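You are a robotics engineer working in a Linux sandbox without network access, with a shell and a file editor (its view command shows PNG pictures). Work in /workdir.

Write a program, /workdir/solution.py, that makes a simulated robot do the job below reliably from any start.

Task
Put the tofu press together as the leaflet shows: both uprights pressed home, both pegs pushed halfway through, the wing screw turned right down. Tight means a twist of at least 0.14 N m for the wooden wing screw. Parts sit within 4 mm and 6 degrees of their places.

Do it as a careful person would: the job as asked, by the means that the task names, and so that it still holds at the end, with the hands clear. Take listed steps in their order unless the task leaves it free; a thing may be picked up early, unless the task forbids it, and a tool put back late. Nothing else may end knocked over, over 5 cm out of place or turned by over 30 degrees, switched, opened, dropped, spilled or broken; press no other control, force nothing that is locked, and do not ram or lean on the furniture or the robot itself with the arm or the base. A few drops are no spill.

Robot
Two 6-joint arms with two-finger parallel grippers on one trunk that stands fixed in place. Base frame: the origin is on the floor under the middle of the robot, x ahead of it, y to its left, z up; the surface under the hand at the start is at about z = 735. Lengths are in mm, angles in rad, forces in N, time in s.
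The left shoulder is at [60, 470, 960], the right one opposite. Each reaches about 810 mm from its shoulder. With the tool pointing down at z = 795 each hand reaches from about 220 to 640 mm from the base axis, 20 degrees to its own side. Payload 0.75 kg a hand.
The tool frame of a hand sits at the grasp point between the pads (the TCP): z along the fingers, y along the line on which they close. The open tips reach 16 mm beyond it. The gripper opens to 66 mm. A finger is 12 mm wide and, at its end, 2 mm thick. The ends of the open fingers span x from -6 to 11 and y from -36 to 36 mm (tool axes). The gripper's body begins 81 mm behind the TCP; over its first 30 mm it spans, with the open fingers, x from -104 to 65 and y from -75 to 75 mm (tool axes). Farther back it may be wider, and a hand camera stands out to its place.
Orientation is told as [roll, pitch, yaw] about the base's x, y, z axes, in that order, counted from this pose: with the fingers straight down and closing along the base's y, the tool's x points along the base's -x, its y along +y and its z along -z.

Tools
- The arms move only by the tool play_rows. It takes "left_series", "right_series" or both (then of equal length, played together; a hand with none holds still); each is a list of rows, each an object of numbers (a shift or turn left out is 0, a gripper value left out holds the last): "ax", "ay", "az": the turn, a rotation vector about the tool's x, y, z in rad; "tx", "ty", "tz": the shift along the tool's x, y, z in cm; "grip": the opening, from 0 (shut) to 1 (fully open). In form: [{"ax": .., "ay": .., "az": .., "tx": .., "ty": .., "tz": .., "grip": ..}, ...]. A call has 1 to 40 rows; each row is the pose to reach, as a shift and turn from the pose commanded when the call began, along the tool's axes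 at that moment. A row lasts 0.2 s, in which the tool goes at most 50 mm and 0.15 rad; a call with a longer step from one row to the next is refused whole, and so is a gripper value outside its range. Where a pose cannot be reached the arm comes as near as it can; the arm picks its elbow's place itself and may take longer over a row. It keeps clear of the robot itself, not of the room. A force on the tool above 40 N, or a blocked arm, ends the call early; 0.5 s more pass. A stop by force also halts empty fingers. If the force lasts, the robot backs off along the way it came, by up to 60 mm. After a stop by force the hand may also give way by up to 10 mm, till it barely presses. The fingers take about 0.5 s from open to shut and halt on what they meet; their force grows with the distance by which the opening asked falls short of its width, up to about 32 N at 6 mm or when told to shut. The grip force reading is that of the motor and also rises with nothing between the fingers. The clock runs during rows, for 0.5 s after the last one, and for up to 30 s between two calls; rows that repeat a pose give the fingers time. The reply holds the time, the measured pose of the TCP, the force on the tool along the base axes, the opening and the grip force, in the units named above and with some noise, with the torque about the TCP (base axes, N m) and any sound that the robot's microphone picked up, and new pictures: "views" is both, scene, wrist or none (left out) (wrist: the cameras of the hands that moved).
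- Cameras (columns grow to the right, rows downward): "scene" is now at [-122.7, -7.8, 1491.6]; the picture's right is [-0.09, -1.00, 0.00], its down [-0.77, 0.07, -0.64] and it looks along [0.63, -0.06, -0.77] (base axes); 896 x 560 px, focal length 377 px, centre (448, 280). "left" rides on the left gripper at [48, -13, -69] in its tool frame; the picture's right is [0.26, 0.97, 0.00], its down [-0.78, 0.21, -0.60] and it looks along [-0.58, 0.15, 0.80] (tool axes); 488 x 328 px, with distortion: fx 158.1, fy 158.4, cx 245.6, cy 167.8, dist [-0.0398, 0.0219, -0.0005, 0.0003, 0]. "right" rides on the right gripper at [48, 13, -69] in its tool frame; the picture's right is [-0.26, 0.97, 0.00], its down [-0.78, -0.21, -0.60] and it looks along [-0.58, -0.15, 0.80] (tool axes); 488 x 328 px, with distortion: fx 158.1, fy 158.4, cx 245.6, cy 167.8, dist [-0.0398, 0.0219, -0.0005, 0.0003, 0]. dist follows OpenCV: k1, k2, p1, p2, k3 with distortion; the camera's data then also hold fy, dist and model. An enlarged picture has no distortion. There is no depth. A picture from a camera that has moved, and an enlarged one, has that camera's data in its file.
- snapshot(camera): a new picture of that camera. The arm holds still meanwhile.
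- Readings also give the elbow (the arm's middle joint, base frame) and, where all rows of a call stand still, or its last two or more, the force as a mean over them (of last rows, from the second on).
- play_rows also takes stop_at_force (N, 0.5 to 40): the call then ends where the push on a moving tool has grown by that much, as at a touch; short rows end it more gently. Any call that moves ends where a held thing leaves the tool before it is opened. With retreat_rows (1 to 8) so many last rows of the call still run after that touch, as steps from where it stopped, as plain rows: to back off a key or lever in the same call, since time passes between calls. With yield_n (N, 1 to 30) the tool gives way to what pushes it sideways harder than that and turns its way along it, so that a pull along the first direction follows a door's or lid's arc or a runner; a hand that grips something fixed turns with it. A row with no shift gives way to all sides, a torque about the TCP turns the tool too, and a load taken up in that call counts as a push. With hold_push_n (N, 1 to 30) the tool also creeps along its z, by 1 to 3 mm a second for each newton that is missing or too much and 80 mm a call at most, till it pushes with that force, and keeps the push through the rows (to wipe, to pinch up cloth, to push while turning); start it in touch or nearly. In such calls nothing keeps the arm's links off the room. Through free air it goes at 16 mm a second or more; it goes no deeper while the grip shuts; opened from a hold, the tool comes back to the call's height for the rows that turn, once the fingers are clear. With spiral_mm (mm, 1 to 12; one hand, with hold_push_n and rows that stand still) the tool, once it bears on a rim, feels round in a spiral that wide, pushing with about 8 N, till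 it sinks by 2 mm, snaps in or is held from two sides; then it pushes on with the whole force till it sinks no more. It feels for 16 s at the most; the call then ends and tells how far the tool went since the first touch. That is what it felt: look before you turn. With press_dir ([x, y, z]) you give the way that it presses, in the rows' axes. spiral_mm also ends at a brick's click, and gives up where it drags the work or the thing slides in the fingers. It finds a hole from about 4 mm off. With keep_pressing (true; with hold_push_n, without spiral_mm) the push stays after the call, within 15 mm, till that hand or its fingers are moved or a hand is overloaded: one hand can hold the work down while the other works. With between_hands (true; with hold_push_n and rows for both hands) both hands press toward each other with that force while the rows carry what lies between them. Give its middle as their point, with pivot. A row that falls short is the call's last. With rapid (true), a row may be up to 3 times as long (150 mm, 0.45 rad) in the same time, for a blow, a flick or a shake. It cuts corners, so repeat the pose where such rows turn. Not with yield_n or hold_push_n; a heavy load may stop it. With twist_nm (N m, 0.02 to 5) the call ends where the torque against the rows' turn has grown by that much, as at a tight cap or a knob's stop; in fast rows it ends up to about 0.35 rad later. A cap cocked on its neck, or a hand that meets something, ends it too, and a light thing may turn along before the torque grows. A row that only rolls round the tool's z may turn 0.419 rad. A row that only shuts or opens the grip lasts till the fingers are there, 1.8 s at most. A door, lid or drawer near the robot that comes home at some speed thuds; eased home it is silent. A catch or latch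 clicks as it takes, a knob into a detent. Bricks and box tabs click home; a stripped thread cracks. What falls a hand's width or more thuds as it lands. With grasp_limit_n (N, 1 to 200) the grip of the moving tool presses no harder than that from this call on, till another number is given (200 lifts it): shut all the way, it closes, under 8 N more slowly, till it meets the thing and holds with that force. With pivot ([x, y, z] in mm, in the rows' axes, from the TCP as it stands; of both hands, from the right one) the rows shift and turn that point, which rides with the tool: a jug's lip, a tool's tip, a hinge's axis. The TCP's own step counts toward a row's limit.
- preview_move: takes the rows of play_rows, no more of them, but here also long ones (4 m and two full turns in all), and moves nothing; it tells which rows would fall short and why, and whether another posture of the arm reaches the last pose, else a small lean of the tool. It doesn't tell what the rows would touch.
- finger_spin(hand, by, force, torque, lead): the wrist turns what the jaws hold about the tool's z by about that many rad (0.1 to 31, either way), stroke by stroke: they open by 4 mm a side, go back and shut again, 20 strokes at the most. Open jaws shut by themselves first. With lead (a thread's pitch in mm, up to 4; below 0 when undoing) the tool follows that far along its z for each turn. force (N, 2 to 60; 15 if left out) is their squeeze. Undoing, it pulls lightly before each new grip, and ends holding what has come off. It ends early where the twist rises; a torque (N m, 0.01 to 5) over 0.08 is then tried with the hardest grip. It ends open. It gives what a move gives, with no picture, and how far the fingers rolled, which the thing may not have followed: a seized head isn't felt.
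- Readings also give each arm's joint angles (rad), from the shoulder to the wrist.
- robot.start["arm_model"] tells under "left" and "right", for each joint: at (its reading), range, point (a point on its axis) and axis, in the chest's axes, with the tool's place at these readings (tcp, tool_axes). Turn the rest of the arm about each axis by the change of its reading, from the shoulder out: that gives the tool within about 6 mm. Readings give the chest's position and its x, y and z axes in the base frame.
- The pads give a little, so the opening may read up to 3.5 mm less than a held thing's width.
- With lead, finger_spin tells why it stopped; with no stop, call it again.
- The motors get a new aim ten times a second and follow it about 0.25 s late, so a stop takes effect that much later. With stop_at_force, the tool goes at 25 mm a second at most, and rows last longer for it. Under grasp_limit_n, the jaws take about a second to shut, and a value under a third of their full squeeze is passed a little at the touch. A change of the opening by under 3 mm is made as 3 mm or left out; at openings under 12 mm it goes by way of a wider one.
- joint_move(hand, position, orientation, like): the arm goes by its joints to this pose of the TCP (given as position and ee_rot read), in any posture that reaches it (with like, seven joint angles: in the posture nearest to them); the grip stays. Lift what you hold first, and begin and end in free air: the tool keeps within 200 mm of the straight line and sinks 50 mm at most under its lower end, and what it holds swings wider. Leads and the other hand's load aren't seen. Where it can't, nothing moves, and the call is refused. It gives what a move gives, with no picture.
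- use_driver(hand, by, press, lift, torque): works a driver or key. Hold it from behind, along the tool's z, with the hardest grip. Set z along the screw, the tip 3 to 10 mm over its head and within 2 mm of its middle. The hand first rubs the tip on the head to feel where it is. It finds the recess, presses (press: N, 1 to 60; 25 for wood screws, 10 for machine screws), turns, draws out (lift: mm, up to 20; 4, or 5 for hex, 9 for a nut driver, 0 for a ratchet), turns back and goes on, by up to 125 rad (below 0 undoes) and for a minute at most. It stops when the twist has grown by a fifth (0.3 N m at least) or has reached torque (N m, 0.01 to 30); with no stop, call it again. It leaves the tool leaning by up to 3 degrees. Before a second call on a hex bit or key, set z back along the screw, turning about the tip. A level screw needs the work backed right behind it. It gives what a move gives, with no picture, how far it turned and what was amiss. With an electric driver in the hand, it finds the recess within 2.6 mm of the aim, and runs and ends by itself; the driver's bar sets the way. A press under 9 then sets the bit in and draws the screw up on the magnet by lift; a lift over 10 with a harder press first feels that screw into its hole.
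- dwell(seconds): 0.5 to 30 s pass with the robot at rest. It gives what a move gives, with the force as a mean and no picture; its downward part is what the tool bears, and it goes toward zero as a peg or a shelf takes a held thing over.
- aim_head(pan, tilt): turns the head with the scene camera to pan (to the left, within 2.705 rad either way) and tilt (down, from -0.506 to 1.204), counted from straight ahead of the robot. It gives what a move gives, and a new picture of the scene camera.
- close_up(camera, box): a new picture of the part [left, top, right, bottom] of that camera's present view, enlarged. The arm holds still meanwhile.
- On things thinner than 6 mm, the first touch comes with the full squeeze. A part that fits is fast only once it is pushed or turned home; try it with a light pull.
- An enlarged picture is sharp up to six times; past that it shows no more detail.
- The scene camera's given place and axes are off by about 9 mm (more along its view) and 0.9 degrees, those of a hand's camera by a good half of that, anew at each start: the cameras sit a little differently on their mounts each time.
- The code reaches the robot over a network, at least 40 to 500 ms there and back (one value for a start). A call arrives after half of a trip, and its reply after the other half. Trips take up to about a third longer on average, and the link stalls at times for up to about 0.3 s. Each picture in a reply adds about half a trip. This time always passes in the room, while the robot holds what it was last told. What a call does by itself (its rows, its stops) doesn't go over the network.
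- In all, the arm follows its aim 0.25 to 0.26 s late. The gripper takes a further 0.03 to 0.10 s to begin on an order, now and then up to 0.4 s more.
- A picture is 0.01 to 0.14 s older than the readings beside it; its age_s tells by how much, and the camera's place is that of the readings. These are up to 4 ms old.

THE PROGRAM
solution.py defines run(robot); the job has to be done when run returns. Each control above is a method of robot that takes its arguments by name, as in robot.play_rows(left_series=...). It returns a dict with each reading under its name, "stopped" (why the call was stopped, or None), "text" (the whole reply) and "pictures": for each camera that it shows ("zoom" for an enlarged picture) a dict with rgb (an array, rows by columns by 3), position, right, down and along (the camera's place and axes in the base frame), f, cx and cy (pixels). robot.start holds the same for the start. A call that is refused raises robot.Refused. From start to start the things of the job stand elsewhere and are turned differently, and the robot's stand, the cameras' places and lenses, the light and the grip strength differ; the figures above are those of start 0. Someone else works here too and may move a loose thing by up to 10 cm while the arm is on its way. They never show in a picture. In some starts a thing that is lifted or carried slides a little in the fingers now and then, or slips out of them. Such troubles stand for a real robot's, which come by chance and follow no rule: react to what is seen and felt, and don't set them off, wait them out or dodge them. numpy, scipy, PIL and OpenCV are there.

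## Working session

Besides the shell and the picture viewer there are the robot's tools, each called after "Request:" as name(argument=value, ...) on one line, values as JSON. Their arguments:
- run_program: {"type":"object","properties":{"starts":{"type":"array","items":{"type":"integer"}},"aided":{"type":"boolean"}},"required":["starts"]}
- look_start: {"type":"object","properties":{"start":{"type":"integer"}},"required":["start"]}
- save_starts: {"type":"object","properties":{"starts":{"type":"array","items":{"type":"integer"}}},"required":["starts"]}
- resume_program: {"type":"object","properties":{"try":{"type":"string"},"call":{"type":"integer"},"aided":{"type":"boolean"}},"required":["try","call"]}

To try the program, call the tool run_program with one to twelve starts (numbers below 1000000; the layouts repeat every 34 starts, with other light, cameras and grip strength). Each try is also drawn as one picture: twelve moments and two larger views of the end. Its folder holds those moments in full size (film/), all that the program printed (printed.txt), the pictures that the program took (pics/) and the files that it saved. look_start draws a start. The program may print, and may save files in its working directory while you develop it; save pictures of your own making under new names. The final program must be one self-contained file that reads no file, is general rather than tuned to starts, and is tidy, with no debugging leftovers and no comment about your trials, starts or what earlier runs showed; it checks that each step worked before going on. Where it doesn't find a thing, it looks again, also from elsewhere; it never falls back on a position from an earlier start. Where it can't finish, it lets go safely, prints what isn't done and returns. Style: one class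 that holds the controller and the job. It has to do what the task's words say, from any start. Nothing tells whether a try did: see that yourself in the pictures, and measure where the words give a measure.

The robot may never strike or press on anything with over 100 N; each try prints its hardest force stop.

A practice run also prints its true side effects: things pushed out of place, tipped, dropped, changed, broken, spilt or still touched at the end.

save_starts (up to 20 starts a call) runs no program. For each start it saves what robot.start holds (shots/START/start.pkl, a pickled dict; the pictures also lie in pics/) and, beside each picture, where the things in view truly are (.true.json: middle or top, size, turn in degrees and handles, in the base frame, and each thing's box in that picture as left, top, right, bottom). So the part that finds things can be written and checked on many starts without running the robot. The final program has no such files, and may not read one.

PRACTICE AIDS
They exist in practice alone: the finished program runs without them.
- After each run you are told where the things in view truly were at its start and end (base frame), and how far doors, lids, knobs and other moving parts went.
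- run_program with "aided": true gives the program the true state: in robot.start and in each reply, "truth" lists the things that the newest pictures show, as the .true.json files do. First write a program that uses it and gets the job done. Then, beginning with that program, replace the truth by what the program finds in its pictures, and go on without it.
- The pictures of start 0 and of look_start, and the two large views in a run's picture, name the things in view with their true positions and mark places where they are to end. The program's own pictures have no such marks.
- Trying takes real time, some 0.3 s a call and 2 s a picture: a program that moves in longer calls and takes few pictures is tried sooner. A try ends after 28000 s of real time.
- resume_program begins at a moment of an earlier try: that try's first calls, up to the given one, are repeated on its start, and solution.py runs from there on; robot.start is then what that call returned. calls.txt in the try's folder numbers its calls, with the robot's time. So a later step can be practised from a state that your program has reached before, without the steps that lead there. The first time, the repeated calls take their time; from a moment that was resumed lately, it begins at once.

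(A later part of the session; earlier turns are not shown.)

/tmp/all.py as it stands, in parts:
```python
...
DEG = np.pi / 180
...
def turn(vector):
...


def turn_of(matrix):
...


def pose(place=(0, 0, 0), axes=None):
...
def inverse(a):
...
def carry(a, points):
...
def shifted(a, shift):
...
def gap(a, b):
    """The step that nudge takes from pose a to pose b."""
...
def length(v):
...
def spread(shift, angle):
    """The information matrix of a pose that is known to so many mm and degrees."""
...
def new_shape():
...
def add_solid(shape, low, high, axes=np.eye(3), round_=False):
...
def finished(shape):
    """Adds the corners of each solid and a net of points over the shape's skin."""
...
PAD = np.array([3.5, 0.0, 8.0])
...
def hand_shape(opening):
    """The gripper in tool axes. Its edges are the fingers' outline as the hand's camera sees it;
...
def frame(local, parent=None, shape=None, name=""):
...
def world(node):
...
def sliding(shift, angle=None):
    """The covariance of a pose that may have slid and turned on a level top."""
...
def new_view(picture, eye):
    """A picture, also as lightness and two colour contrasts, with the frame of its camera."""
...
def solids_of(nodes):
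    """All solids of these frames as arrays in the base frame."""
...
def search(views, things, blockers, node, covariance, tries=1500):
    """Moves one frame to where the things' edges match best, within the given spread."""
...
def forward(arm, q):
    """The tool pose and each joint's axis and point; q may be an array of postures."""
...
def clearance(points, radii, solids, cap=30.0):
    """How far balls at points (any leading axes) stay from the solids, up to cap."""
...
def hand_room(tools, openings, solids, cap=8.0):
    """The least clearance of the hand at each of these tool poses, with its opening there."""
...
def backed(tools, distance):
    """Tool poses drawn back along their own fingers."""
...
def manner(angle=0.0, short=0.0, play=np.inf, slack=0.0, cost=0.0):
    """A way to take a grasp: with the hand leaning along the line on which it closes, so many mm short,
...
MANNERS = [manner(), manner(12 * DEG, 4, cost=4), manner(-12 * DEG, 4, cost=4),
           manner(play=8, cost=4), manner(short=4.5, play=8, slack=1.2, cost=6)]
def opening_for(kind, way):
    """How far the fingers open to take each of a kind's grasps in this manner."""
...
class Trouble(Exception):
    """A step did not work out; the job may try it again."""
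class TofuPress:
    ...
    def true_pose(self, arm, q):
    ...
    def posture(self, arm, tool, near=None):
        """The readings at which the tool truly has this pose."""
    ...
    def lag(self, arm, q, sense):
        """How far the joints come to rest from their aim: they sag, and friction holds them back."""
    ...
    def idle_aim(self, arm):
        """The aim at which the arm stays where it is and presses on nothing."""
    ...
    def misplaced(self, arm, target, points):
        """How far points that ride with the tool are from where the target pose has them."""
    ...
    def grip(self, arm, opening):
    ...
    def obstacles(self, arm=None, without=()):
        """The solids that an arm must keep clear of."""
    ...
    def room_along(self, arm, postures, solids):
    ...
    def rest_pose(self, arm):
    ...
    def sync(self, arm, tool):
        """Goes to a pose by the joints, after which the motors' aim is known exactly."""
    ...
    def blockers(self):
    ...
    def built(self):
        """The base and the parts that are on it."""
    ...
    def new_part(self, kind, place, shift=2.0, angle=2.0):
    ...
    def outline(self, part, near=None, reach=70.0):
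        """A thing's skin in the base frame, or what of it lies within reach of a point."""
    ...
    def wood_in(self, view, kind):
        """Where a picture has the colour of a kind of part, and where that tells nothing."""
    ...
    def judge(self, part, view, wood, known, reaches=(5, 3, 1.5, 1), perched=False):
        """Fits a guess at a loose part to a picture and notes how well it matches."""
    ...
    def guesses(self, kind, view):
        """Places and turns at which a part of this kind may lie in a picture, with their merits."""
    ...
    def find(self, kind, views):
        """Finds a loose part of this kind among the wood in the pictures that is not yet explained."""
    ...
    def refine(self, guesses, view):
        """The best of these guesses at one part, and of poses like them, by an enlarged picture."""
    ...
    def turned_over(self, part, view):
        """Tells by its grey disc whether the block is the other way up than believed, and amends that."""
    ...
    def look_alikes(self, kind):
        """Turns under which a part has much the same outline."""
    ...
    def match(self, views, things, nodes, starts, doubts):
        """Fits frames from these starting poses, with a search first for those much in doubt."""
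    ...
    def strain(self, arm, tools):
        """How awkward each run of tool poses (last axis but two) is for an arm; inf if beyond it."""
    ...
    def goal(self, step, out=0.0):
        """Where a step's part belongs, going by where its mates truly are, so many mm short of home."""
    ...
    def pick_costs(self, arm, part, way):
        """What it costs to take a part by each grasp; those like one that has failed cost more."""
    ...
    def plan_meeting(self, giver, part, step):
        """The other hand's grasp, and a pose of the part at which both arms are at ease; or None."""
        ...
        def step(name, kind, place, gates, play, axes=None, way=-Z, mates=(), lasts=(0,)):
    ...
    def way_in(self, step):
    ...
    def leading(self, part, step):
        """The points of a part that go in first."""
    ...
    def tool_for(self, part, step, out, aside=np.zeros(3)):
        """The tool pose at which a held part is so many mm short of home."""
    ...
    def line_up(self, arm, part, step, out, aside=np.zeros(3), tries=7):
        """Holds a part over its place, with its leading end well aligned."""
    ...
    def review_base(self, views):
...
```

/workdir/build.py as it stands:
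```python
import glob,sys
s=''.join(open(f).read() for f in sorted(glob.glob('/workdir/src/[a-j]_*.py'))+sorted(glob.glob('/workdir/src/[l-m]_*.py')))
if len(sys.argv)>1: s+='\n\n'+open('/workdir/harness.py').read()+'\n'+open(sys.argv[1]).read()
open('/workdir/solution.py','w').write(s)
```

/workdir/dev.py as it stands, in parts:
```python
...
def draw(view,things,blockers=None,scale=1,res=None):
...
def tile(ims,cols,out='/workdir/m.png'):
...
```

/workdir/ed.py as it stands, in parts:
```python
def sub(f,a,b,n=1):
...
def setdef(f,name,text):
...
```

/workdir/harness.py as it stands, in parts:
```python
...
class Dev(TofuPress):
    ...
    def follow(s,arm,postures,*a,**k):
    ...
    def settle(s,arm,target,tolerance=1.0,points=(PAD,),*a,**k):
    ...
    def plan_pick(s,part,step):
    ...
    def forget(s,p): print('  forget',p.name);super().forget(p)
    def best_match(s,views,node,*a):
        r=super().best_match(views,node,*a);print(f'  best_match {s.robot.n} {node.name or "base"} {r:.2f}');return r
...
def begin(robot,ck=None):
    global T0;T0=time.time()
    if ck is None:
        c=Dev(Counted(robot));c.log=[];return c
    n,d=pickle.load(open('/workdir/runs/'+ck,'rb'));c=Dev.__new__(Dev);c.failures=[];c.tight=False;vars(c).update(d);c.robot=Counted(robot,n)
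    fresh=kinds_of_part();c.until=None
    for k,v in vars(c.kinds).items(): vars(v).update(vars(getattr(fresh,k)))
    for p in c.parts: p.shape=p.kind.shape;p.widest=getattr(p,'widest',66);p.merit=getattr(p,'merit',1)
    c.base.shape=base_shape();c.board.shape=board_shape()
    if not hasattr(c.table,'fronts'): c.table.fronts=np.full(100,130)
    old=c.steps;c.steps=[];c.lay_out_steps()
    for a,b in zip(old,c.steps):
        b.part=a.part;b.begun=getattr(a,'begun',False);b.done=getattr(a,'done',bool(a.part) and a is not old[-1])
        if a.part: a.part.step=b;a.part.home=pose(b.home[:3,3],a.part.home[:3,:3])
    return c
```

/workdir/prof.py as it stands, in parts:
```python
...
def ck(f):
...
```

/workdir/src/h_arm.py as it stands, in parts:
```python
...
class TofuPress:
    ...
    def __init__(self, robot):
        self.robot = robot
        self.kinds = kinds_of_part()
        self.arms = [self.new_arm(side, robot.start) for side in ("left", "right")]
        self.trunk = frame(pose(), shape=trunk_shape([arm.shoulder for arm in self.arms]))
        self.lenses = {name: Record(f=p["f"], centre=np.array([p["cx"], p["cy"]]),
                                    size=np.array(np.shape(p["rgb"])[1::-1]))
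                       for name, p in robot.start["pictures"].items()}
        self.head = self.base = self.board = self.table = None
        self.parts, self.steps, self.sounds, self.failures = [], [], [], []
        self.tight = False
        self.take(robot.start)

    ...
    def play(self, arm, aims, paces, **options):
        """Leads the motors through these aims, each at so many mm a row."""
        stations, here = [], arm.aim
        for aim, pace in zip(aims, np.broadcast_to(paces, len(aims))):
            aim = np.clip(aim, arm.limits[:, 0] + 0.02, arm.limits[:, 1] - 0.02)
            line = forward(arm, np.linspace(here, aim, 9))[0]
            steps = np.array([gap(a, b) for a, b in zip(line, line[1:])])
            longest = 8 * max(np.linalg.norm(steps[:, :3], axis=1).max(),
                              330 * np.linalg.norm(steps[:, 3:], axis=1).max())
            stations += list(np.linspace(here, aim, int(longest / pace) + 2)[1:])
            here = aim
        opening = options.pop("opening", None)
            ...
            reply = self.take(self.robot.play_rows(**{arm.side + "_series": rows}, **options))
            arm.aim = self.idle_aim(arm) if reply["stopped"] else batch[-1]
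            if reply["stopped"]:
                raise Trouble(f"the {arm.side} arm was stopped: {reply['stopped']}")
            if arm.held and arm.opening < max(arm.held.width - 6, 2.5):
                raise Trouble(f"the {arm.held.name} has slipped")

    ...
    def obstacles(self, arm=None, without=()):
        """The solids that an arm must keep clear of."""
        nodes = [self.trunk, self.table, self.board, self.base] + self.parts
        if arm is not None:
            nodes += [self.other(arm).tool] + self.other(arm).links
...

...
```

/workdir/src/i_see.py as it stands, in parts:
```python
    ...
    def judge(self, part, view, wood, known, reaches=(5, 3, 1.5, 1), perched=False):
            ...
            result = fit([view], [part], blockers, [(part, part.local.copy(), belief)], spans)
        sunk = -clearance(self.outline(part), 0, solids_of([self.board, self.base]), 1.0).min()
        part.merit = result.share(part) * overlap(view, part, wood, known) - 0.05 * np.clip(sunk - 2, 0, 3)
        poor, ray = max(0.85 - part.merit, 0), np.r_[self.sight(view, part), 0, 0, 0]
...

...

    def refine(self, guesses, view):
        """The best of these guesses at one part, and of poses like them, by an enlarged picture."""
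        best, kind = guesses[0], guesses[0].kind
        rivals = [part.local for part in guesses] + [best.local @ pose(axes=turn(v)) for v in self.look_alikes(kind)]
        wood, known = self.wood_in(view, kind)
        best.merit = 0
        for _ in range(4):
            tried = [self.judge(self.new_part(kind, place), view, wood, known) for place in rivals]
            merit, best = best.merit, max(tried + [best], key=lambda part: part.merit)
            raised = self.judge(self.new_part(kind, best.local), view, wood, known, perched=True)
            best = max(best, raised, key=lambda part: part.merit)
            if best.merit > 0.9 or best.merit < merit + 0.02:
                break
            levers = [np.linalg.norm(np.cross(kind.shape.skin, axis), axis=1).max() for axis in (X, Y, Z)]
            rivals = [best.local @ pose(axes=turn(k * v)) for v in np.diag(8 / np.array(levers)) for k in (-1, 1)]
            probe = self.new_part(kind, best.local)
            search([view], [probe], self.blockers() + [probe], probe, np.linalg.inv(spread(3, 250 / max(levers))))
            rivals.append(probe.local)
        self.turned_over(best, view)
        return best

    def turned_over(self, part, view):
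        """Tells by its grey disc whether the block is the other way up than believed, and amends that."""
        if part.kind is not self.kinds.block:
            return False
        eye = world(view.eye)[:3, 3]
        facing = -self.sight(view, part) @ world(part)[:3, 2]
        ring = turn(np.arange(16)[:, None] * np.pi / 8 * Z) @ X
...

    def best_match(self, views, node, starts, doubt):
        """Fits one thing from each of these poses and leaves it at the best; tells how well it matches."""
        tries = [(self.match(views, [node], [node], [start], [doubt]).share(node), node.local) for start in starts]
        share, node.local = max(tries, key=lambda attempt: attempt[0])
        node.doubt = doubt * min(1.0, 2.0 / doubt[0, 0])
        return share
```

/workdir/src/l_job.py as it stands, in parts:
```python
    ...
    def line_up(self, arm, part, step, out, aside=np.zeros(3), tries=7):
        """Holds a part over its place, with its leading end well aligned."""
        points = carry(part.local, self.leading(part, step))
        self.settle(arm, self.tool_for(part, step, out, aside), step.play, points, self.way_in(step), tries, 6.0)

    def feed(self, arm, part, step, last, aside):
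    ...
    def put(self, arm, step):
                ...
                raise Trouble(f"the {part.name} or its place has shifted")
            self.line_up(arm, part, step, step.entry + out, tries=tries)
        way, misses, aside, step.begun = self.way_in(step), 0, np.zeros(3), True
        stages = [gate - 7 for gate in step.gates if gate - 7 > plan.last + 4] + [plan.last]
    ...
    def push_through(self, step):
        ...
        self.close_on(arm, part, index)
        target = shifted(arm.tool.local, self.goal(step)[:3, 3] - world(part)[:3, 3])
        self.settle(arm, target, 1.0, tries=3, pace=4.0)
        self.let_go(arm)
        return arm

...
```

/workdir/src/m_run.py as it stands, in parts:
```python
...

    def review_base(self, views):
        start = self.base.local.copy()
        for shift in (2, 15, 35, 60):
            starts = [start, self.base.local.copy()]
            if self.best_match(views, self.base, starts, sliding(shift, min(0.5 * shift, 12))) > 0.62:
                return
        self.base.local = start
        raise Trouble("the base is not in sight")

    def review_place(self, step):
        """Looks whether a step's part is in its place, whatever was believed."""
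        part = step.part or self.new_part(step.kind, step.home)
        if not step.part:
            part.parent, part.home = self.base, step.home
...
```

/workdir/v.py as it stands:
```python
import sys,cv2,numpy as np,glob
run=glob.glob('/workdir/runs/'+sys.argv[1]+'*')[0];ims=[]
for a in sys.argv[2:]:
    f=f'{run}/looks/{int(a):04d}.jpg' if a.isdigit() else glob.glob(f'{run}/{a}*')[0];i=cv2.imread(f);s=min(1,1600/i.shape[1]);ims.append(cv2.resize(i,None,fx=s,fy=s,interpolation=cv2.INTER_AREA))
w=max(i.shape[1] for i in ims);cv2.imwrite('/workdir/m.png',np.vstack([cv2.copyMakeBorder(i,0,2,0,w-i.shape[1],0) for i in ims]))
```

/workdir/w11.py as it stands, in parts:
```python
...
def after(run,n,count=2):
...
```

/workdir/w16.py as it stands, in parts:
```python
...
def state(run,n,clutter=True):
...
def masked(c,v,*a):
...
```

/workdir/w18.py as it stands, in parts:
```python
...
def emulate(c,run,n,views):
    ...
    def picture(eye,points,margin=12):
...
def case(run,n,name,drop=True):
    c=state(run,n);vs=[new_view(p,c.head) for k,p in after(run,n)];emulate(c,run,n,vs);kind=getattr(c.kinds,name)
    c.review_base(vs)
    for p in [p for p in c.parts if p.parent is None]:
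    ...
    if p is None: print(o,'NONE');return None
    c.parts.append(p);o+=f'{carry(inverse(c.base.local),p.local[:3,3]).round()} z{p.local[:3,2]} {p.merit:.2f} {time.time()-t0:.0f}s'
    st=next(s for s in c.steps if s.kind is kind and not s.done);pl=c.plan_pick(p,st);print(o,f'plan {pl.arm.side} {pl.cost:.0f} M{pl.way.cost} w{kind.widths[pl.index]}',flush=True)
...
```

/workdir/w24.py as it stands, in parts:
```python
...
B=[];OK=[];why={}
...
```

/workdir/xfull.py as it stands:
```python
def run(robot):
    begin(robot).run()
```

```bash
cd /workdir; export OMP_NUM_THREADS=1 OPENBLAS_NUM_THREADS=1; cat > w25.py <<'E'
exec(open('/workdir/w24.py').read().split("\nif __name__")[0])
from scipy.optimize import differential_evolution as de
def balls(S):
    P=np.array([carry(T,hand_shape(round(op)).balls[:,:3]) for s,op,T in S]);return P,hand_shape(66).balls[:,3]
P,R=balls(B);PO,_=balls(OK)
def box(P,x,z,zb=-1e4):
    a=P[...,0]-x;b=np.maximum(P[...,2]-z,zb-P[...,2]);return np.hypot(np.maximum(a,0),np.maximum(b,0))+np.minimum(np.maximum(a,b),0)
def room(P,p): return np.minimum(box(P,p[0],p[1]),box(P,p[2],p[3],p[4]))-R
def cost(p):
    r=room(P,p).min(1);return (np.abs(r)*np.where(r>0,2,1)).mean()+np.maximum(-room(PO,p).min(1),0).mean()
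o=de(cost,[(150,260),(700,860),(100,220),(780,960),(600,900)],seed=0,maxiter=120,tol=1e-3);p=o.x;print(p,o.fun)
r=room(P,p);print(np.percentile(r.min(1),[0,5,25,50,75,95,100]));print(np.sort(room(PO,p).min(1))[:8])
b=hand_shape(66).balls
for k in np.argsort(r.min(1))[list(range(0,12))+list(range(-25,0))]:
    j=r[k].argmin();T=B[k][2];print(f'{r[k,j]:.0f}',B[k][0][0],round(B[k][1]),b[j],P[k,j],'wrist',(T[:3,3]-200*T[:3,2]).round())
E
python3 w25.py
```

```text
{"the arm would meet the robot's body": 186, 'ok': 39, 'joint 6 at its end (1 is at the shoulder)': 33, 'joint 4 at its end (1 is at the shoulder)': 2} 184
[185.  736.4 175.3 835.6 629.2] 9.35129512855613
[-24.3 -16.9  -7.7  -1.9   1.2  13.6  50. ]
[-1.9 -1.1  1.6  2.5  2.6  2.7  3.7  3.9]
-24 r 66 [ 50. -16. -91.  24.] [ 175.  -117.5  811.7] wrist [ 153. -109.  930.]
-23 r 66 [ -96.    0. -121.   36.] [ 188.7 -502.4  771.1] wrist [ 209. -511.  893.]
-21 r 66 [ 50. -16. -91.  24.] [ 178.  -116.1  809.2] wrist [152. -97. 926.]
-21 l 66 [ -96.    0. -121.   36.] [190.4 110.5 823.2] wrist [240. 137. 934.]
-19 r 66 [ 50. -16. -91.  24.] [ 180.2 -142.5  835.7] wrist [ 241. -114.  936.]
-19 l 66 [ -96.    0. -121.   36.] [192.1 296.1 839.1] wrist [236. 325. 952.]
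-18 r 66 [ -96.    0. -121.   36.] [193.  -30.4 812.6] wrist [242. -35. 927.]
-18 l 20 [  -8.    0. -200.   42.] [199.1  -2.4 835.1] wrist [200.   5. 832.]
-17 l 66 [ -96.    0. -121.   36.] [194.1 378.2 795.4] wrist [260. 318. 883.]
-17 l 20 [ 50.  16. -91.  24.] [173.5 379.8 842.4] wrist [201. 430. 949.]
-16 l 66 [ 50. -16. -91.  24.] [183.5 478.8 832.9] wrist [183. 514. 949.]
-15 r 66 [ 50. -16. -91.  24.] [ 176.5 -361.5  844.9] wrist [ 200. -342.  962.]
3 l 66 [-17.7 -50.3 -64.   13.3] [191.5 303.9 837.1] wrist [250. 290. 970.]
3 l 66 [  7.4 -34.8  14.4   1.7] [180.  170.  801.1] wrist [328. 265. 928.]
4 l 66 [ 7.4 34.8 14.4  1.7] [180.6 383.5 786.9] wrist [320. 377. 954.]
4 l 66 [ -0.6 -34.8  14.4   1.7] [180.8  97.4 800.3] wrist [327. 104. 961.]
4 l 20 [  7.4 -34.8  14.4   1.7] [181.  302.2 784.9] wrist [332. 352. 929.]
4 l 66 [ 12.7  49.9 -47.   13.8] [193.4 337.1 830.6] wrist [277. 273. 953.]
5 r 66 [ 11. -64. -90.  21.] [187.   12.3 858.3] wrist [240.  14. 974.]
5 r 66 [  7.4 -34.8  14.4   1.7] [ 181.7 -268.8  775.2] wrist [ 285. -263.  966.]
6 l 66 [ 12.7 -49.9 -47.   13.8] [195.  371.  820.1] wrist [252. 387. 970.]
6 l 20 [ -96.    0. -121.   36.] [204.4 328.9 865.9] wrist [248. 368. 975.]
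9 l 66 [  9.4  40.9 -10.    6.8] [188.9 420.8 842.5] wrist [ 217.  484. 1024.]
9 r 20 [ -6.  -40.9 -10.    6.8] [ 189.2 -437.4  842.2] wrist [ 217. -356. 1013.]
9 l 66 [ -96.    0. -121.   36.] [219.4 644.6 845.2] wrist [169. 661. 958.]
12 l 20 [-11.  64. -90.  21.] [192.6 429.8 863.1] wrist [236. 446. 982.]
12 r 66 [-14.2 -49.9 -47.   13.8] [ 200.9 -376.7  825.6] wrist [ 275. -392.  968.]
14 r 66 [ 11.5 -47.1 -35.   11.7] [ 187.9 -387.7  857.8] wrist [ 147. -374. 1024.]
14 r 66 [ -96.    0. -121.   36.] [ 179.5 -407.6  885.4] wrist [ 271. -399.  969.]
18 r 20 [  7.4 -34.8  14.4   1.7] [ 168.5 -393.3  855.1] wrist [ 115. -342. 1057.]
22 l 66 [ 50. -16. -91.  24.] [183.3 479.6 880.7] wrist [237. 489. 989.]
26 l 66 [-0.6 34.8 14.4  1.7] [174.  437.9 863. ] wrist [ 211.  468. 1075.]
33 r 20 [  7.4 -34.8  14.4   1.7] [ 195.4 -452.2  863.3] wrist [ 148. -387. 1063.]
33 r 66 [-14.2  49.9 -47.   13.8] [ 217.9 -465.   854.8] wrist [ 214. -417. 1009.]
36 r 66 [  7.4 -34.8  14.4   1.7] [ 210.9 -477.   848.4] wrist [ 340. -429. 1017.]
37 r 66 [-0.6 34.8 14.4  1.7] [ 172.8 -430.7  874.5] wrist [ 158. -365. 1081.]
50 r 66 [ -7.5  42.6 -17.    8.1] [ 227.2 -456.9  861.7] wrist [ 225. -543. 1029.]
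```

```bash
cd /workdir; export OMP_NUM_THREADS=1 OPENBLAS_NUM_THREADS=1; cat > w26.py <<'E'
exec(open('/workdir/w11.py').read().split("\nif __name__")[0])
np.set_printoptions(precision=2,suppress=True,linewidth=200)
c=ck('032_start178/ck_401.pkl');L,R=c.arms;part=L.held;st=c.steps[7]
m=c.plan_meeting(L,part,st);g=part.kind.grasps[m.index];R.opening=42
T=backed(world(part)@g,45);goal=c.posture(R,T);print(R.q,goal,T[:3,3],T[:3,2],L.tool.local[:3,3],L.tool.local[:3,2])
lift=np.array([0,-1.,0,0,0,0])
for up,down in((0,0),(.24,.24),(.55,.55)):
    cs=[R.q,R.q+up*lift,goal+down*lift,goal];line=np.vstack([np.linspace(a,b,int(length(b-a)/.1)+2) for a,b in zip(cs,cs[1:])])
    for nm,ns in (('trunk',[c.trunk]),('other',[L.tool]+L.links),('parts',c.parts+[c.base,c.board,c.table])):
        print(up,nm,c.room_along(R,line,solids_of(ns))[0].round()[-22:])
E
python3 w26.py; python3 v.py 032_start190 667 707
```

```text
[-0.5  -0.28  1.91 -0.    1.52 -0.5 ] [ 0.69  0.59  2.24  2.2   1.19 -1.09] [308.41 -91.71 855.42] [ 0.07  0.98 -0.17] [306.14  -1.46 847.96] [-0.2  -0.48 -0.86]
0 trunk [40. 40. 40. 40. 40. 40. 40. 40. 40. 40. 40. 40. 40. 40. 40. 40. 40. 40. 40. 40. 40. 40.]
0 other [40. 40. 40. 40. 40. 40. 40. 40. 40. 40. 40. 40. 40. 40. 40. 40. 40. 40. 40. 40. 40. 40.]
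0 parts [ 40.  40.  40.  40.  40.  40.  40.  40.  40.  40.  40.  40.  40.  40.  31.  17.   2. -11.  -3.  11.  11.  11.]
0.24 trunk [40. 40. 40. 40. 40. 40. 40. 40. 40. 40. 40. 40. 40. 40. 40. 40. 40. 40. 40. 40. 40. 40.]
0.24 other [40. 40. 40. 40. 40. 40. 40. 40. 40. 40. 40. 40. 40. 40. 40. 40. 40. 40. 40. 40. 40. 40.]
0.24 parts [ 40.  40.  40.  40.  40.  40.  40.  40.  40.  40.  40.  40.  40.  40.  40.  40.  40.  40.  40.  16. -12.  11.]
0.55 trunk [40. 40. 40. 40. 40. 40. 40. 40. 40. 40. 40. 40. 40. 40. 40. 40. 40. 40. 40. 40. 40. 40.]
0.55 other [40. 40. 40. 40. 40. 40. 40. 40. 40. 40. 40. 40. 40. 40. 40. 40. 40. 40. 40. 40. 40. 40.]
0.55 parts [40. 40. 40. 40. 40. 40. 40. 40. 40. 40. 40. 40. 40. 40. 40. 40. 40. 40. 40. 26. -9. 11.]
```

View /workdir/m.png

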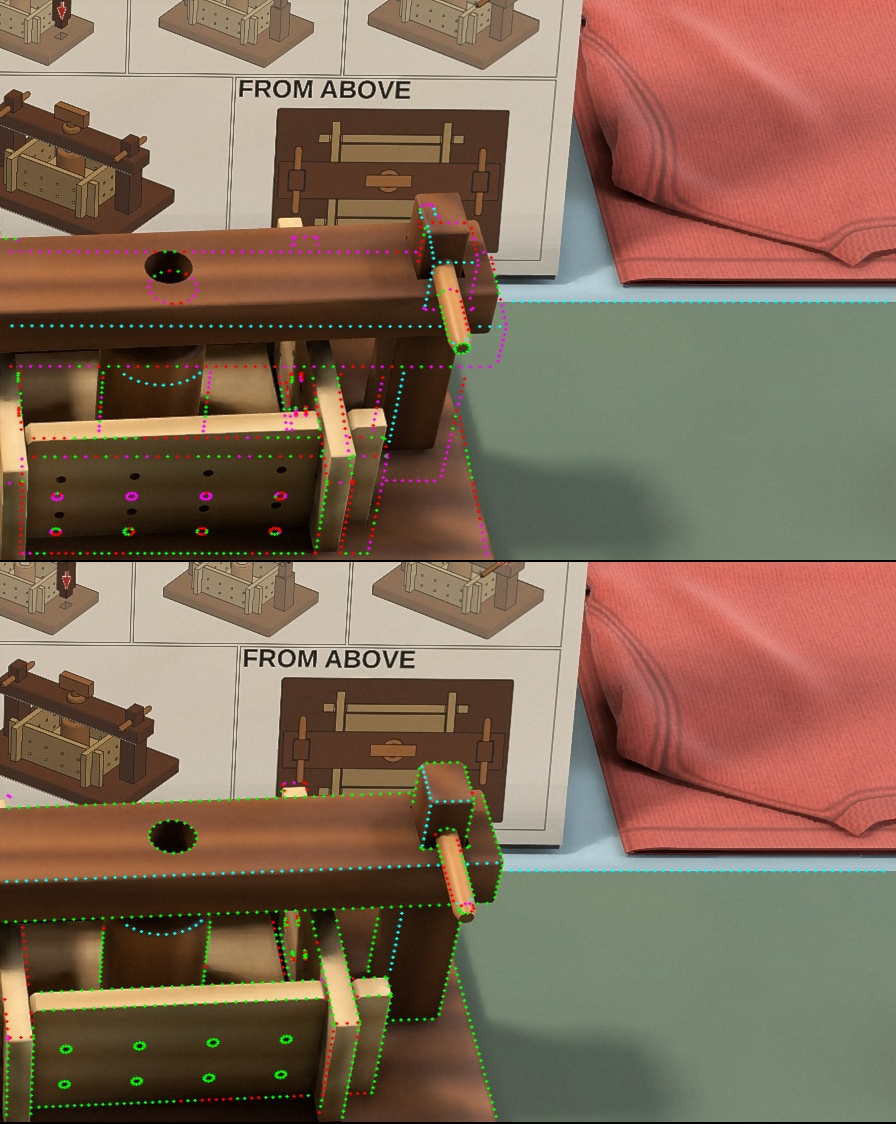

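```bash
cd /workdir; export OMP_NUM_THREADS=1 OPENBLAS_NUM_THREADS=1; cat > /tmp/e1.py <<'E'
from ed import *
sub('h','''            arm.aim = self.idle_aim(arm) if reply["stopped"] else batch[-1]
            if reply["stopped"]:
                raise Trouble(f"the {arm.side} arm was stopped: {reply['stopped']}")
''','''            cause = reply["stopped"] or next((reply[key] for key in reply if "out of reach" in key), None)
            arm.aim = self.idle_aim(arm) if cause else batch[-1]
            if cause:
                raise Trouble(f"the {arm.side} arm was stopped: {cause}")
''')
sub('h','''        nodes = [self.trunk, self.table, self.board, self.base] + self.parts
''','''        nodes = [self.trunk, self.guard, self.table, self.board, self.base] + self.parts
''')
sub('h','''        self.lenses = {''','''        self.guard = frame(pose(), shape=guard_shape())
        self.lenses = {''')
s=open('/workdir/src/c_parts.py').read()
open('/workdir/src/c_parts.py','w').write(s+'''

def guard_shape():
    """The room before the trunk into which the robot does not let its arms go."""
    s = new_shape()
    add_solid(s, (-400, -700, 600), (179, 700, 838))
    return finished(s)
''')
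setdef('h','travel','''    def best_way(self, arm, ending, margin):
        """The lowest way to these last postures that keeps hand and load a margin clear of everything."""
        solids, best = self.obstacles(arm), None
        lift = np.array([0, -1.0, 0, 0, 0, 0])
        ways = [(0, 0)] + [(a, b) for a in (0.06, 0.14, 0.24, 0.38, 0.55) for b in (0.06, 0.14, 0.24, 0.38, 0.55)]
        for up, down in sorted(ways, key=sum):
            corners = [arm.q] + [arm.q + up * lift, ending[0] + down * lift] * bool(up) + ending
            line = np.vstack([np.linspace(a, b, int(length(b - a) / 0.03) + 2) for a, b in zip(corners, corners[1:])])
            room, places = self.room_along(arm, line, solids)
            gone = np.r_[0, np.cumsum(np.linalg.norm(np.diff(places, axis=0), axis=1))]
            wanted = np.minimum(room[0] + 0.12 * gone, room[-1] + 0.12 * (gone[-1] - gone)).clip(None, margin + 2) - 2
            lack = (wanted - room).max()
            if best is None or lack < best.lack - 1:
                best = Record(lack=lack, corners=corners[1:], room=(room - np.minimum(wanted, 2)).min())
            if lack <= 0:
                break
        return best

    def travel(self, arm, goal, margin=28.0):
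        """Goes to a posture from above or, where that way is narrow, along the fingers."""
        way = self.best_way(arm, [goal], margin)
        before = backed(self.true_pose(arm, goal), 45)
        if way.lack > 5 and np.isfinite(self.strain(arm, [self.true_pose(arm, goal), before])):
            other = self.best_way(arm, [self.posture(arm, before, goal), goal], margin)
            way = other if other.lack < way.lack - 3 else way
        if way.room < -3:
            raise Trouble(f"the {arm.side} arm has no free way")
        shares = [0.7, 1.0, 0.7, 0.7] if len(way.corners) > 2 else [0.9, 0.7]
        self.follow(arm, way.corners, np.array(shares[:len(way.corners)]) * (34 if arm.held else 44))
''')
sub('l','''        """Holds a part over its place, with its leading end well aligned."""
        points = carry(part.local, self.leading(part, step))
        self.settle(arm, self.tool_for(part, step, out, aside), step.play, points, self.way_in(step), tries, 6.0)
''','''        """Holds a part over its place, with its leading end well aligned; tells how far aside that is."""
        points, tool = carry(part.local, self.leading(part, step)), self.tool_for(part, step, out, aside)
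        self.settle(arm, tool, step.play, points, self.way_in(step), tries, 6.0)
        return np.linalg.norm(np.cross(self.misplaced(arm, tool, points), self.way_in(step)), axis=1).max()
''')
sub('l','''            self.line_up(arm, part, step, step.entry + out, tries=tries)
''','''            miss = self.line_up(arm, part, step, step.entry + out, tries=tries)
        if miss > 4:
            raise Trouble(f"the {part.name} cannot be lined up with its place")
''')
sub('l','''        target = shifted(arm.tool.local, self.goal(step)[:3, 3] - world(part)[:3, 3])
        self.settle(arm, target, 1.0, tries=3, pace=4.0)
''','''        push = self.goal(step)[:3, 3] - world(part)[:3, 3]
        self.settle(arm, shifted(arm.tool.local, push), 1.0, tries=3, pace=4.0)
        self.base.doubt = self.base.doubt + sliding(0.1 * length(push))
''')
setdef('i','best_match','''    def best_match(self, views, node, starts, doubt):
        """Fits one thing, or the base with all that is on it, from each of these poses and leaves it at
        the best; tells how well it matches."""
        things = self.built() if node is self.base else [node]
        tries = [(self.match(views, things, [node], [start], [doubt]).share(*things), node.local) for start in starts]
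        share, node.local = max(tries, key=lambda attempt: attempt[0])
        node.doubt = doubt * min(1.0, 2.0 / doubt[0, 0])
        return share
''')
setdef('m','review_base','''    def review_base(self, views):
        """Seeks the base, more and more widely, till it matches well."""
        start, best = self.base.local.copy(), (0.5, None)
        for shift in (2, 7, 15, 35, 60):
            share = self.best_match(views, self.base, [start, self.base.local.copy()], sliding(shift, min(0.5 * shift, 12)))
            if share > best[0] + 0.03:
                best = (share, self.base.local)
            if share > 0.76:
                break
        self.base.local = start if best[1] is None else best[1]
        if best[1] is None:
            raise Trouble("the base is not in sight")
''')
sub('../harness.py' if 0 else 'h','''        self.tight = False
''','''        self.tight = False
''')
E
PYTHONPATH=. python3 /tmp/e1.py; cat ed.py; grep -n "def sliding" -A6 src/*.py; cat rp.py | head -40
```

```text
def sub(f,a,b,n=1):
    f='/workdir/'+(f if '.' in f else __import__('glob').glob('/workdir/src/'+f+'_*.py')[0][9:])
    s=open(f).read();assert a in s,(f,a);open(f,'w').write(s.replace(a,b) if n==0 else s.replace(a,b,n))
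def setdef(f,name,text):
    import re
    f='/workdir/'+(f if '.' in f else __import__('glob').glob('/workdir/src/'+f+'_*.py')[0][9:])
    s=open(f).read();m=re.search(r'^( *)def '+name+r'\(',s,re.M);ind=m.group(1)
    e=re.search(r'\n\n+(?= {0,%d}\S)'%len(ind),s[m.end():])
    end=m.end()+e.start() if e else len(s.rstrip('\n'))
    open(f,'w').write(s[:m.start()]+text.strip('\n')+s[end:])
src/d_vision.py:26:def sliding(shift, angle=None):
src/d_vision.py-27-    """The covariance of a pose that may have slid and turned on a level top."""
src/d_vision.py-28-    return np.diag(np.r_[shift, shift, 0.02 * shift, np.array([0.01, 0.01, 1]) * (angle or 0.4 * shift) * DEG] ** 2)
src/d_vision.py-29-
src/d_vision.py-30-
src/d_vision.py-31-def pivoting(part, pivot, shifts, angles):
src/d_vision.py-32-    """The covariance of a part that may have shifted, or turned about a point, in its parent's axes."""
exec(open('/workdir/prof.py').read().split("if __name__")[0])
def pics(run):
    L=[l.split() for l in open(f'/workdir/runs/{run}/calls.txt') if l[0].isdigit()];ns=[int(l[0]) for l in L if l[-1]=='close_up']
    fs=sorted(glob.glob(f'/workdir/runs/{run}/pics/*zoom.png'),key=lambda f:int(f.split('/')[-1].split('_')[0]))
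    print(len(ns),len(fs));return dict(zip(ns,[f[:-4] for f in fs]))
def at(c,log,n):
    for m,side,q0,t,q,*_ in log:
        if m<=n: a=c.arms[side=='right'];a.q=q
    for a in c.arms: c.pose_arm(a)
def feedpics(c,P,ns):
    it=iter(ns);c.picture=lambda eye,*a,**k:new_view(load(P[next(it)]),eye)
```

```bash
cd /workdir; export OMP_NUM_THREADS=1 OPENBLAS_NUM_THREADS=1; sed -i "s/    c.base.shape=base_shape();c.board.shape=board_shape()/    c.base.shape=base_shape();c.board.shape=board_shape();c.guard=frame(pose(),shape=guard_shape())/" harness.py; python3 build.py xfull.py; head -12 prof.py; cat > w26.py <<'E'
exec(open('/workdir/w18.py').read().split("\nif __name__")[0])
np.set_printoptions(precision=2,suppress=True,linewidth=200)
def K(f):
    c=ck(f);c.guard=frame(pose(),shape=guard_shape());return c
c=K('032_start178/ck_401.pkl');L,R=c.arms;part=L.held;st=c.steps[7]
m=c.plan_meeting(L,part,st);print(m.place[:3,3]);part.local=inverse(L.tool.local)@world(part);g=part.kind.grasps[m.index];R.opening=42
c.follow=lambda a,cs,p:print(np.array(cs),p)
t=time.time();c.travel(R,c.posture(R,backed(world(part)@g,45)));print(time.time()-t)
c=K('032_start190/ck_667.pkl');b=c.base.local.copy();vs=[new_view(p,c.head) for k,p in after('032_start190',667)];c.review_base(vs);print(gap(b,c.base.local))
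for run,n in (('032_start182',max(int(f.split('_')[-1][:-4]) for f in glob.glob('runs/032_start182/ck_3*.pkl') if 379<int(f.split('_')[-1][:-4])<390)),('032_start178',401),('032_start175',460)):
    c=K(f'{run}/ck_{n}.pkl');b=c.base.local.copy();vs=[new_view(p,c.head) for k,p in after(run,n)];c.review_base(vs);print(gap(b,c.base.local))
c=K('032_start175/ck_444.pkl');p=[p for p in c.parts if p.name=='upright' and not p.step][0];o=c.plan_pick(p,c.steps[7]);T=world(p)@p.kind.grasps[o.index]@o.way.lean;print(T)
E
python3 w26.py
```

```text
exec(open('/workdir/dev.py').read())
from PIL import Image
def load(f):
    d={k:np.array(v) if isinstance(v,list) else v for k,v in json.load(open(f+'.json')).items()};d['rgb']=np.array(Image.open(f+'.png'));return d
def ck(f):
    n,d=pickle.load(open('/workdir/runs/'+f,'rb'));c=TofuPress.__new__(TofuPress);vars(c).update(d);return c
if __name__=='__main__':
    c=ck('024_start18/ck_906.pkl');fs=sorted(glob.glob('runs/024_start18/pics/*zoom.png'));print([f[-12:-9] for f in fs])
    import cProfile,pstats
    q=[load(f[:-4]) for f in fs[8:10]];arm=c.arms[1];st=c.steps[11]
    arm.tool.local=camera_pose(q[0])@inverse(arm.eye.local);arm.q=backward(arm,arm.tool.local)[0];c.pose_arm(arm);arm.held=None
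    c.picture=lambda eye,*a,**k:new_view(q[eye is c.head],eye)
[309.72 -46.88 851.11]
[[ 0.57  0.54  2.35  2.09  1.24 -1.12]
 [ 0.69  0.59  2.24  2.2   1.19 -1.09]] [39.6 30.8]
0.17452335357666016
[10.81  1.76  0.    0.   -0.    0.06]
[-1.    0.05  0.    0.   -0.   -0.  ]
[ 0.88 -0.07 -0.    0.    0.   -0.  ]
[ 0.84 -0.08 -0.    0.    0.   -0.  ]
[[  0.46   0.89   0.01 264.72]
 [  0.01   0.    -1.   280.84]
 [ -0.89   0.46  -0.01 756.51]
 [  0.     0.     0.     1.  ]]
```

```bash
cd /workdir; export OMP_NUM_THREADS=1 OPENBLAS_NUM_THREADS=1; cat > w21.py <<'E'
exec(open('/workdir/w18.py').read().split("\nif __name__")[0])
ims=[]
run='032_start182'
c=state(run,34,False);old=c.parts[6:];c.parts=c.parts[:6]+old[:3];vs=[new_view(p,c.head) for k,p in after(run,2)];emulate(c,run,4,vs)
kind=c.kinds.upright
G=sorted((p for v in vs for p in c.guesses(kind,v)),key=lambda p:-p.merit)
for p in G[:10]: print(p.local[:3,3],p.local[:3,2],f'{p.merit:.2f}')
p=c.find(kind,vs);print(p.local[:3,3],p.merit)
v=c.picture(c.head,c.outline(p),35);w,k=c.wood_in(v,kind)
T=[c.judge(c.new_part(kind,pose((448,314,818),turn(a*Z))),v,w,k) for a in (.15,1.72)];print([(t.merit,t.local[:3,3]) for t in T])
ims=[draw(v,[p],c.blockers(),.6),draw(v,[max(T,key=lambda t:t.merit)],c.blockers(),.6),masked(c,v,kind)]
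tile(ims,2,'m.png')
E
python3 w21.py
```

```text
[476.37 319.28 789.61] [ 0.83  0.45 -0.32] 0.54
[486.1  327.83 782.3 ] [ 0.86  0.47 -0.21] 0.47
[498.39 335.92 768.38] [ 0.87  0.5  -0.02] 0.40
[457.69 308.53 802.34] [ 0.85  0.47 -0.21] 0.39
[456.85 311.34 817.5 ] [ 0.01 -0.    1.  ] 0.39
[454.81 307.68 817.9 ] [ 0.01 -0.    1.  ] 0.37
[456.56 311.24 817.71] [-0.89 -0.4   0.23] 0.34
[457.19 309.34 819.72] [-0.89 -0.4   0.22] 0.32
[454.24 307.44 801.82] [-0.88 -0.44  0.16] 0.32
[455.75 311.79 798.01] [-0.87 -0.45  0.2 ] 0.27
[454.25 306.84 813.31] 0.6428749522526429
[(np.float64(0.22264811654599187), array([446.68, 312.84, 817.4 ])), (np.float64(0.19670663140802885), array([446.38, 314.62, 817.34]))]
```

View /workdir/m.png

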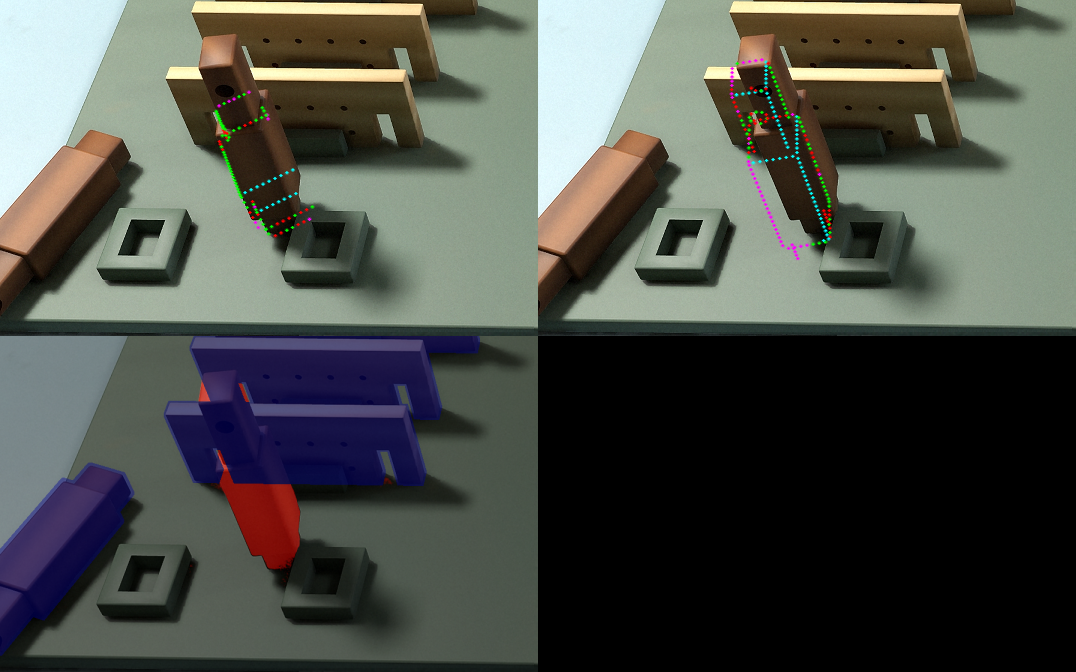

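```bash
cd /workdir; export OMP_NUM_THREADS=1 OPENBLAS_NUM_THREADS=1; cat > /tmp/e1.py <<'E'
from ed import *
sub('i','''        sunk = -clearance(self.outline(part), 0, solids_of([self.board, self.base]), 1.0).min()
''','''        sunk = -clearance(self.outline(part), 0, solids_of([self.board, self.base] + self.parts), 1.0).min()
''')
setdef('i','refine','''    def refine(self, guesses, view):
        """The best of these guesses at one part, and of poses like them, by an enlarged picture."""
        best, kind = guesses[0], guesses[0].kind
        rivals = [part.local for part in guesses] + [best.local @ pose(axes=turn(v)) for v in self.look_alikes(kind)]
        levers = np.array([np.linalg.norm(np.cross(kind.shape.skin, axis), axis=1).max() for axis in (X, Y, Z)])
        wood, known = self.wood_in(view, kind)
        best.merit = 0
        for _ in range(4):
            tried = [self.judge(self.new_part(kind, place), view, wood, known) for place in rivals]
            merit, best = best.merit, max(tried + [best], key=lambda part: part.merit)
            raised = self.judge(self.new_part(kind, best.local), view, wood, known, perched=True)
            best = max(best, raised, key=lambda part: part.merit)
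            if best.merit > 0.9 or best.merit < merit + 0.02:
                break
            rivals = [best.local @ pose(axes=turn(k * v)) for v in np.diag(8 / levers) for k in (-1, 1)]
            leaders = [best]
            for part in sorted(tried, key=lambda part: -part.merit) if best.merit < 0.75 else ():
                if all(part.local[2, :3] @ leader.local[2, :3] < 0.8 for leader in leaders):
                    leaders.append(part)
            for leader in leaders[:4]:
                probe = self.new_part(kind, leader.local)
                doubt = np.linalg.inv(spread(3, 250 / levers.max())) + sliding(1, 350 / np.ptp(self.outline(probe)[:, :2], axis=0).max())
                search([view], [probe], self.blockers() + [probe], probe, doubt)
                rivals.append(probe.local)
        self.turned_over(best, view)
        return best
''')
E
PYTHONPATH=. python3 /tmp/e1.py; python3 build.py xfull.py; time python3 w21.py | tail -2
```

```text
[465.65 313.13 817.83] 0.87639447854501
[(np.float64(0.21690692220878918), array([446.79, 312.78, 817.39])), (np.float64(0.1923971826527771), array([446.39, 314.61, 817.33]))]
real	0m16.548s
user	0m16.156s
sys	0m0.423s
```

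```bash
cd /workdir; export OMP_NUM_THREADS=1 OPENBLAS_NUM_THREADS=1; sed -n 262,272p runs/032_start175/printed.txt | cut -c1-150; cat > x6.py <<'E'
def run(robot):
    c=begin(robot,'032_start175/ck_444.pkl');c.robot.n=0
    for a in c.arms: c.sync(a,c.rest_pose(a))
    part=[p for p in c.parts if p.name=='upright' and not p.step][0];kind=part.kind;G=solids_of([c.guard]);c.guard=frame(pose((-500,0,0)),shape=guard_shape());out=[]
    for arm in c.arms:
        for m,way in enumerate(MANNERS+[manner(20*DEG,4),manner(-20*DEG,4)]):
            costs=c.pick_costs(arm,part,way);op=opening_for(kind,way)
            for k in np.nonzero(np.isfinite(costs))[0]:
                if abs(op[k]-arm.opening)>4: c.grip(arm,op[k])
                T=world(part)@kind.grasps[k]@way.lean
                qs=[c.posture(arm,backed(T,d)) for d in (60,30,0)];qs=[q-c.lag(arm,q,np.clip((qs[2]-qs[1])/.002,-1,1)) for q in qs]
                line=np.vstack([np.linspace(arm.aim,qs[0]+[0,-.3,0,0,0,0],10)[1:],qs])
                ch=inverse(forward(arm,arm.aim)[0])@forward(arm,line)[0]
                t=robot.preview_move(**{arm.side+'_series':[dict(zip(("tx","ty","tz","ax","ay","az"),np.r_[x[:3,3]/10,turn_of(x[:3,:3])].tolist())) for x in ch]})['text']
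                out.append((arm.side,m,k,costs[k],kind.widths[k],carry(kind.grasps[k],PAD)[2],T,float(hand_room(T,op[k],G,60)),t,forward(arm,qs[2])[0],op[k]))
    pickle.dump(out,open('oracle.pkl','wb'));print(len(out))
E
python3 build.py x6.py
```

```text
  settle 658 x4 True tol 1.0 miss 0.6
  grasp 659 right w24.0 gap 23.1 F23.9 tilt 60
  look 662 all 0.85 base 0.00 0.0/0.0 | tool 0.4/0.1 | upright 1.9/2.4 0.96
== ck 662 fetched t=1061.5 real=1865
  look 666 all 0.85 base 0.87 0.3/0.1 | tool 0.9/0.2 | upright 1.5/0.5 0.96
  settle 668 x2 False tol 0.5 miss 2.2
  look 670 all 0.84 base 0.79 0.1/0.0 | tool 0.2/0.1 | upright 0.4/0.2 0.97
  settle 677 x7 False tol 0.5 miss 1.6
  feed 683 21.6/1.0 17.9/1.1 17.5/1.0 17.2/0.9 14.1/0.7 12.7/0.9 10.6/0.6 F [1.4 0.3 3.4]
  look 685 all 0.83 base 0.76 0.1/0.0 | tool 0.2/0.1 | upright 0.5/0.5 0.93
  feed 689 10.6/0.4 4.9/0.5 3.0/0.7 1.6/0.4 1.1/1.7 F [8.8 2.9 7.8]
```

Request:
run_program(starts=[175])

```text
start 175: the program ran to its end; ended at 24 s after 130 calls; force stops 0; side effects: none; picture: runs/035_start175/film.png
truly, at the start (base frame, mm): long mould side middle [575.0, 270.0, 780.0], turned -90.0 degrees; short mould side middle [460.0, 270.0, 777.0], turned -90.0 degrees; locking peg middle [335.0, -230.0, 761.0], turned -90.0 degrees; long mould side middle [520.0, 270.0, 780.0], turned -90.0 degrees; short mould side middle [405.0, 270.0, 777.0], turned -90.0 degrees; locking peg middle [335.0, -285.0, 761.0], turned -90.0 degrees; pressing plate middle [321.0, -95.0, 766.0], turned 52.0 degrees; press beam middle [567.0, -317.0, 759.0], turned 104.0 degrees; press upright middle [328.0, 423.0, 760.0], turned 93.0 degrees; press upright middle [255.0, 233.0, 754.0], turned -180.0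 degrees; wooden wing screw middle [466.0, -447.0, 762.0], turned 66.0 degrees; tofu press board middle [440.0, -30.0, 753.0], turned -90.0 degrees; tofu press base middle [490.0, -30.0, 759.0], turned -90.0 degrees
truly, at the end (base frame, mm): long mould side middle [575.0, 270.0, 780.0], turned -90.0 degrees; short mould side middle [460.0, 270.0, 777.0], turned -90.0 degrees; locking peg middle [335.0, -230.0, 761.0], turned -90.0 degrees; long mould side middle [520.0, 270.0, 780.0], turned -90.0 degrees; short mould side middle [405.0, 270.0, 777.0], turned -90.0 degrees; locking peg middle [335.0, -285.0, 761.0], turned -90.0 degrees; pressing plate middle [321.0, -95.0, 766.0], turned 52.0 degrees; pressure block middle [465.0, -332.0, 775.0], turned -127.0 degrees; press beam middle [567.0, -317.0, 759.0], turned 104.0 degrees; press upright middle [328.0, 423.0, 760.0], turned 93.0 degrees; press upright middle [255.0, 233.0, 754.0], turned -180.0 degrees; wooden wing screw middle [466.0, -447.0, 762.0], turned 66.0 degrees; five-dot tile middle [289.0, 660.0, 740.0], turned 0.0 degrees; one-bamboo tile middle [320.0, 660.0, 740.0], turned 0.0 degrees; six-dot tile middle [258.0, 660.0, 740.0], turned -1.0 degrees; four-dot tile middle [350.0, 660.0, 740.0], turned -1.0 degrees
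118
```

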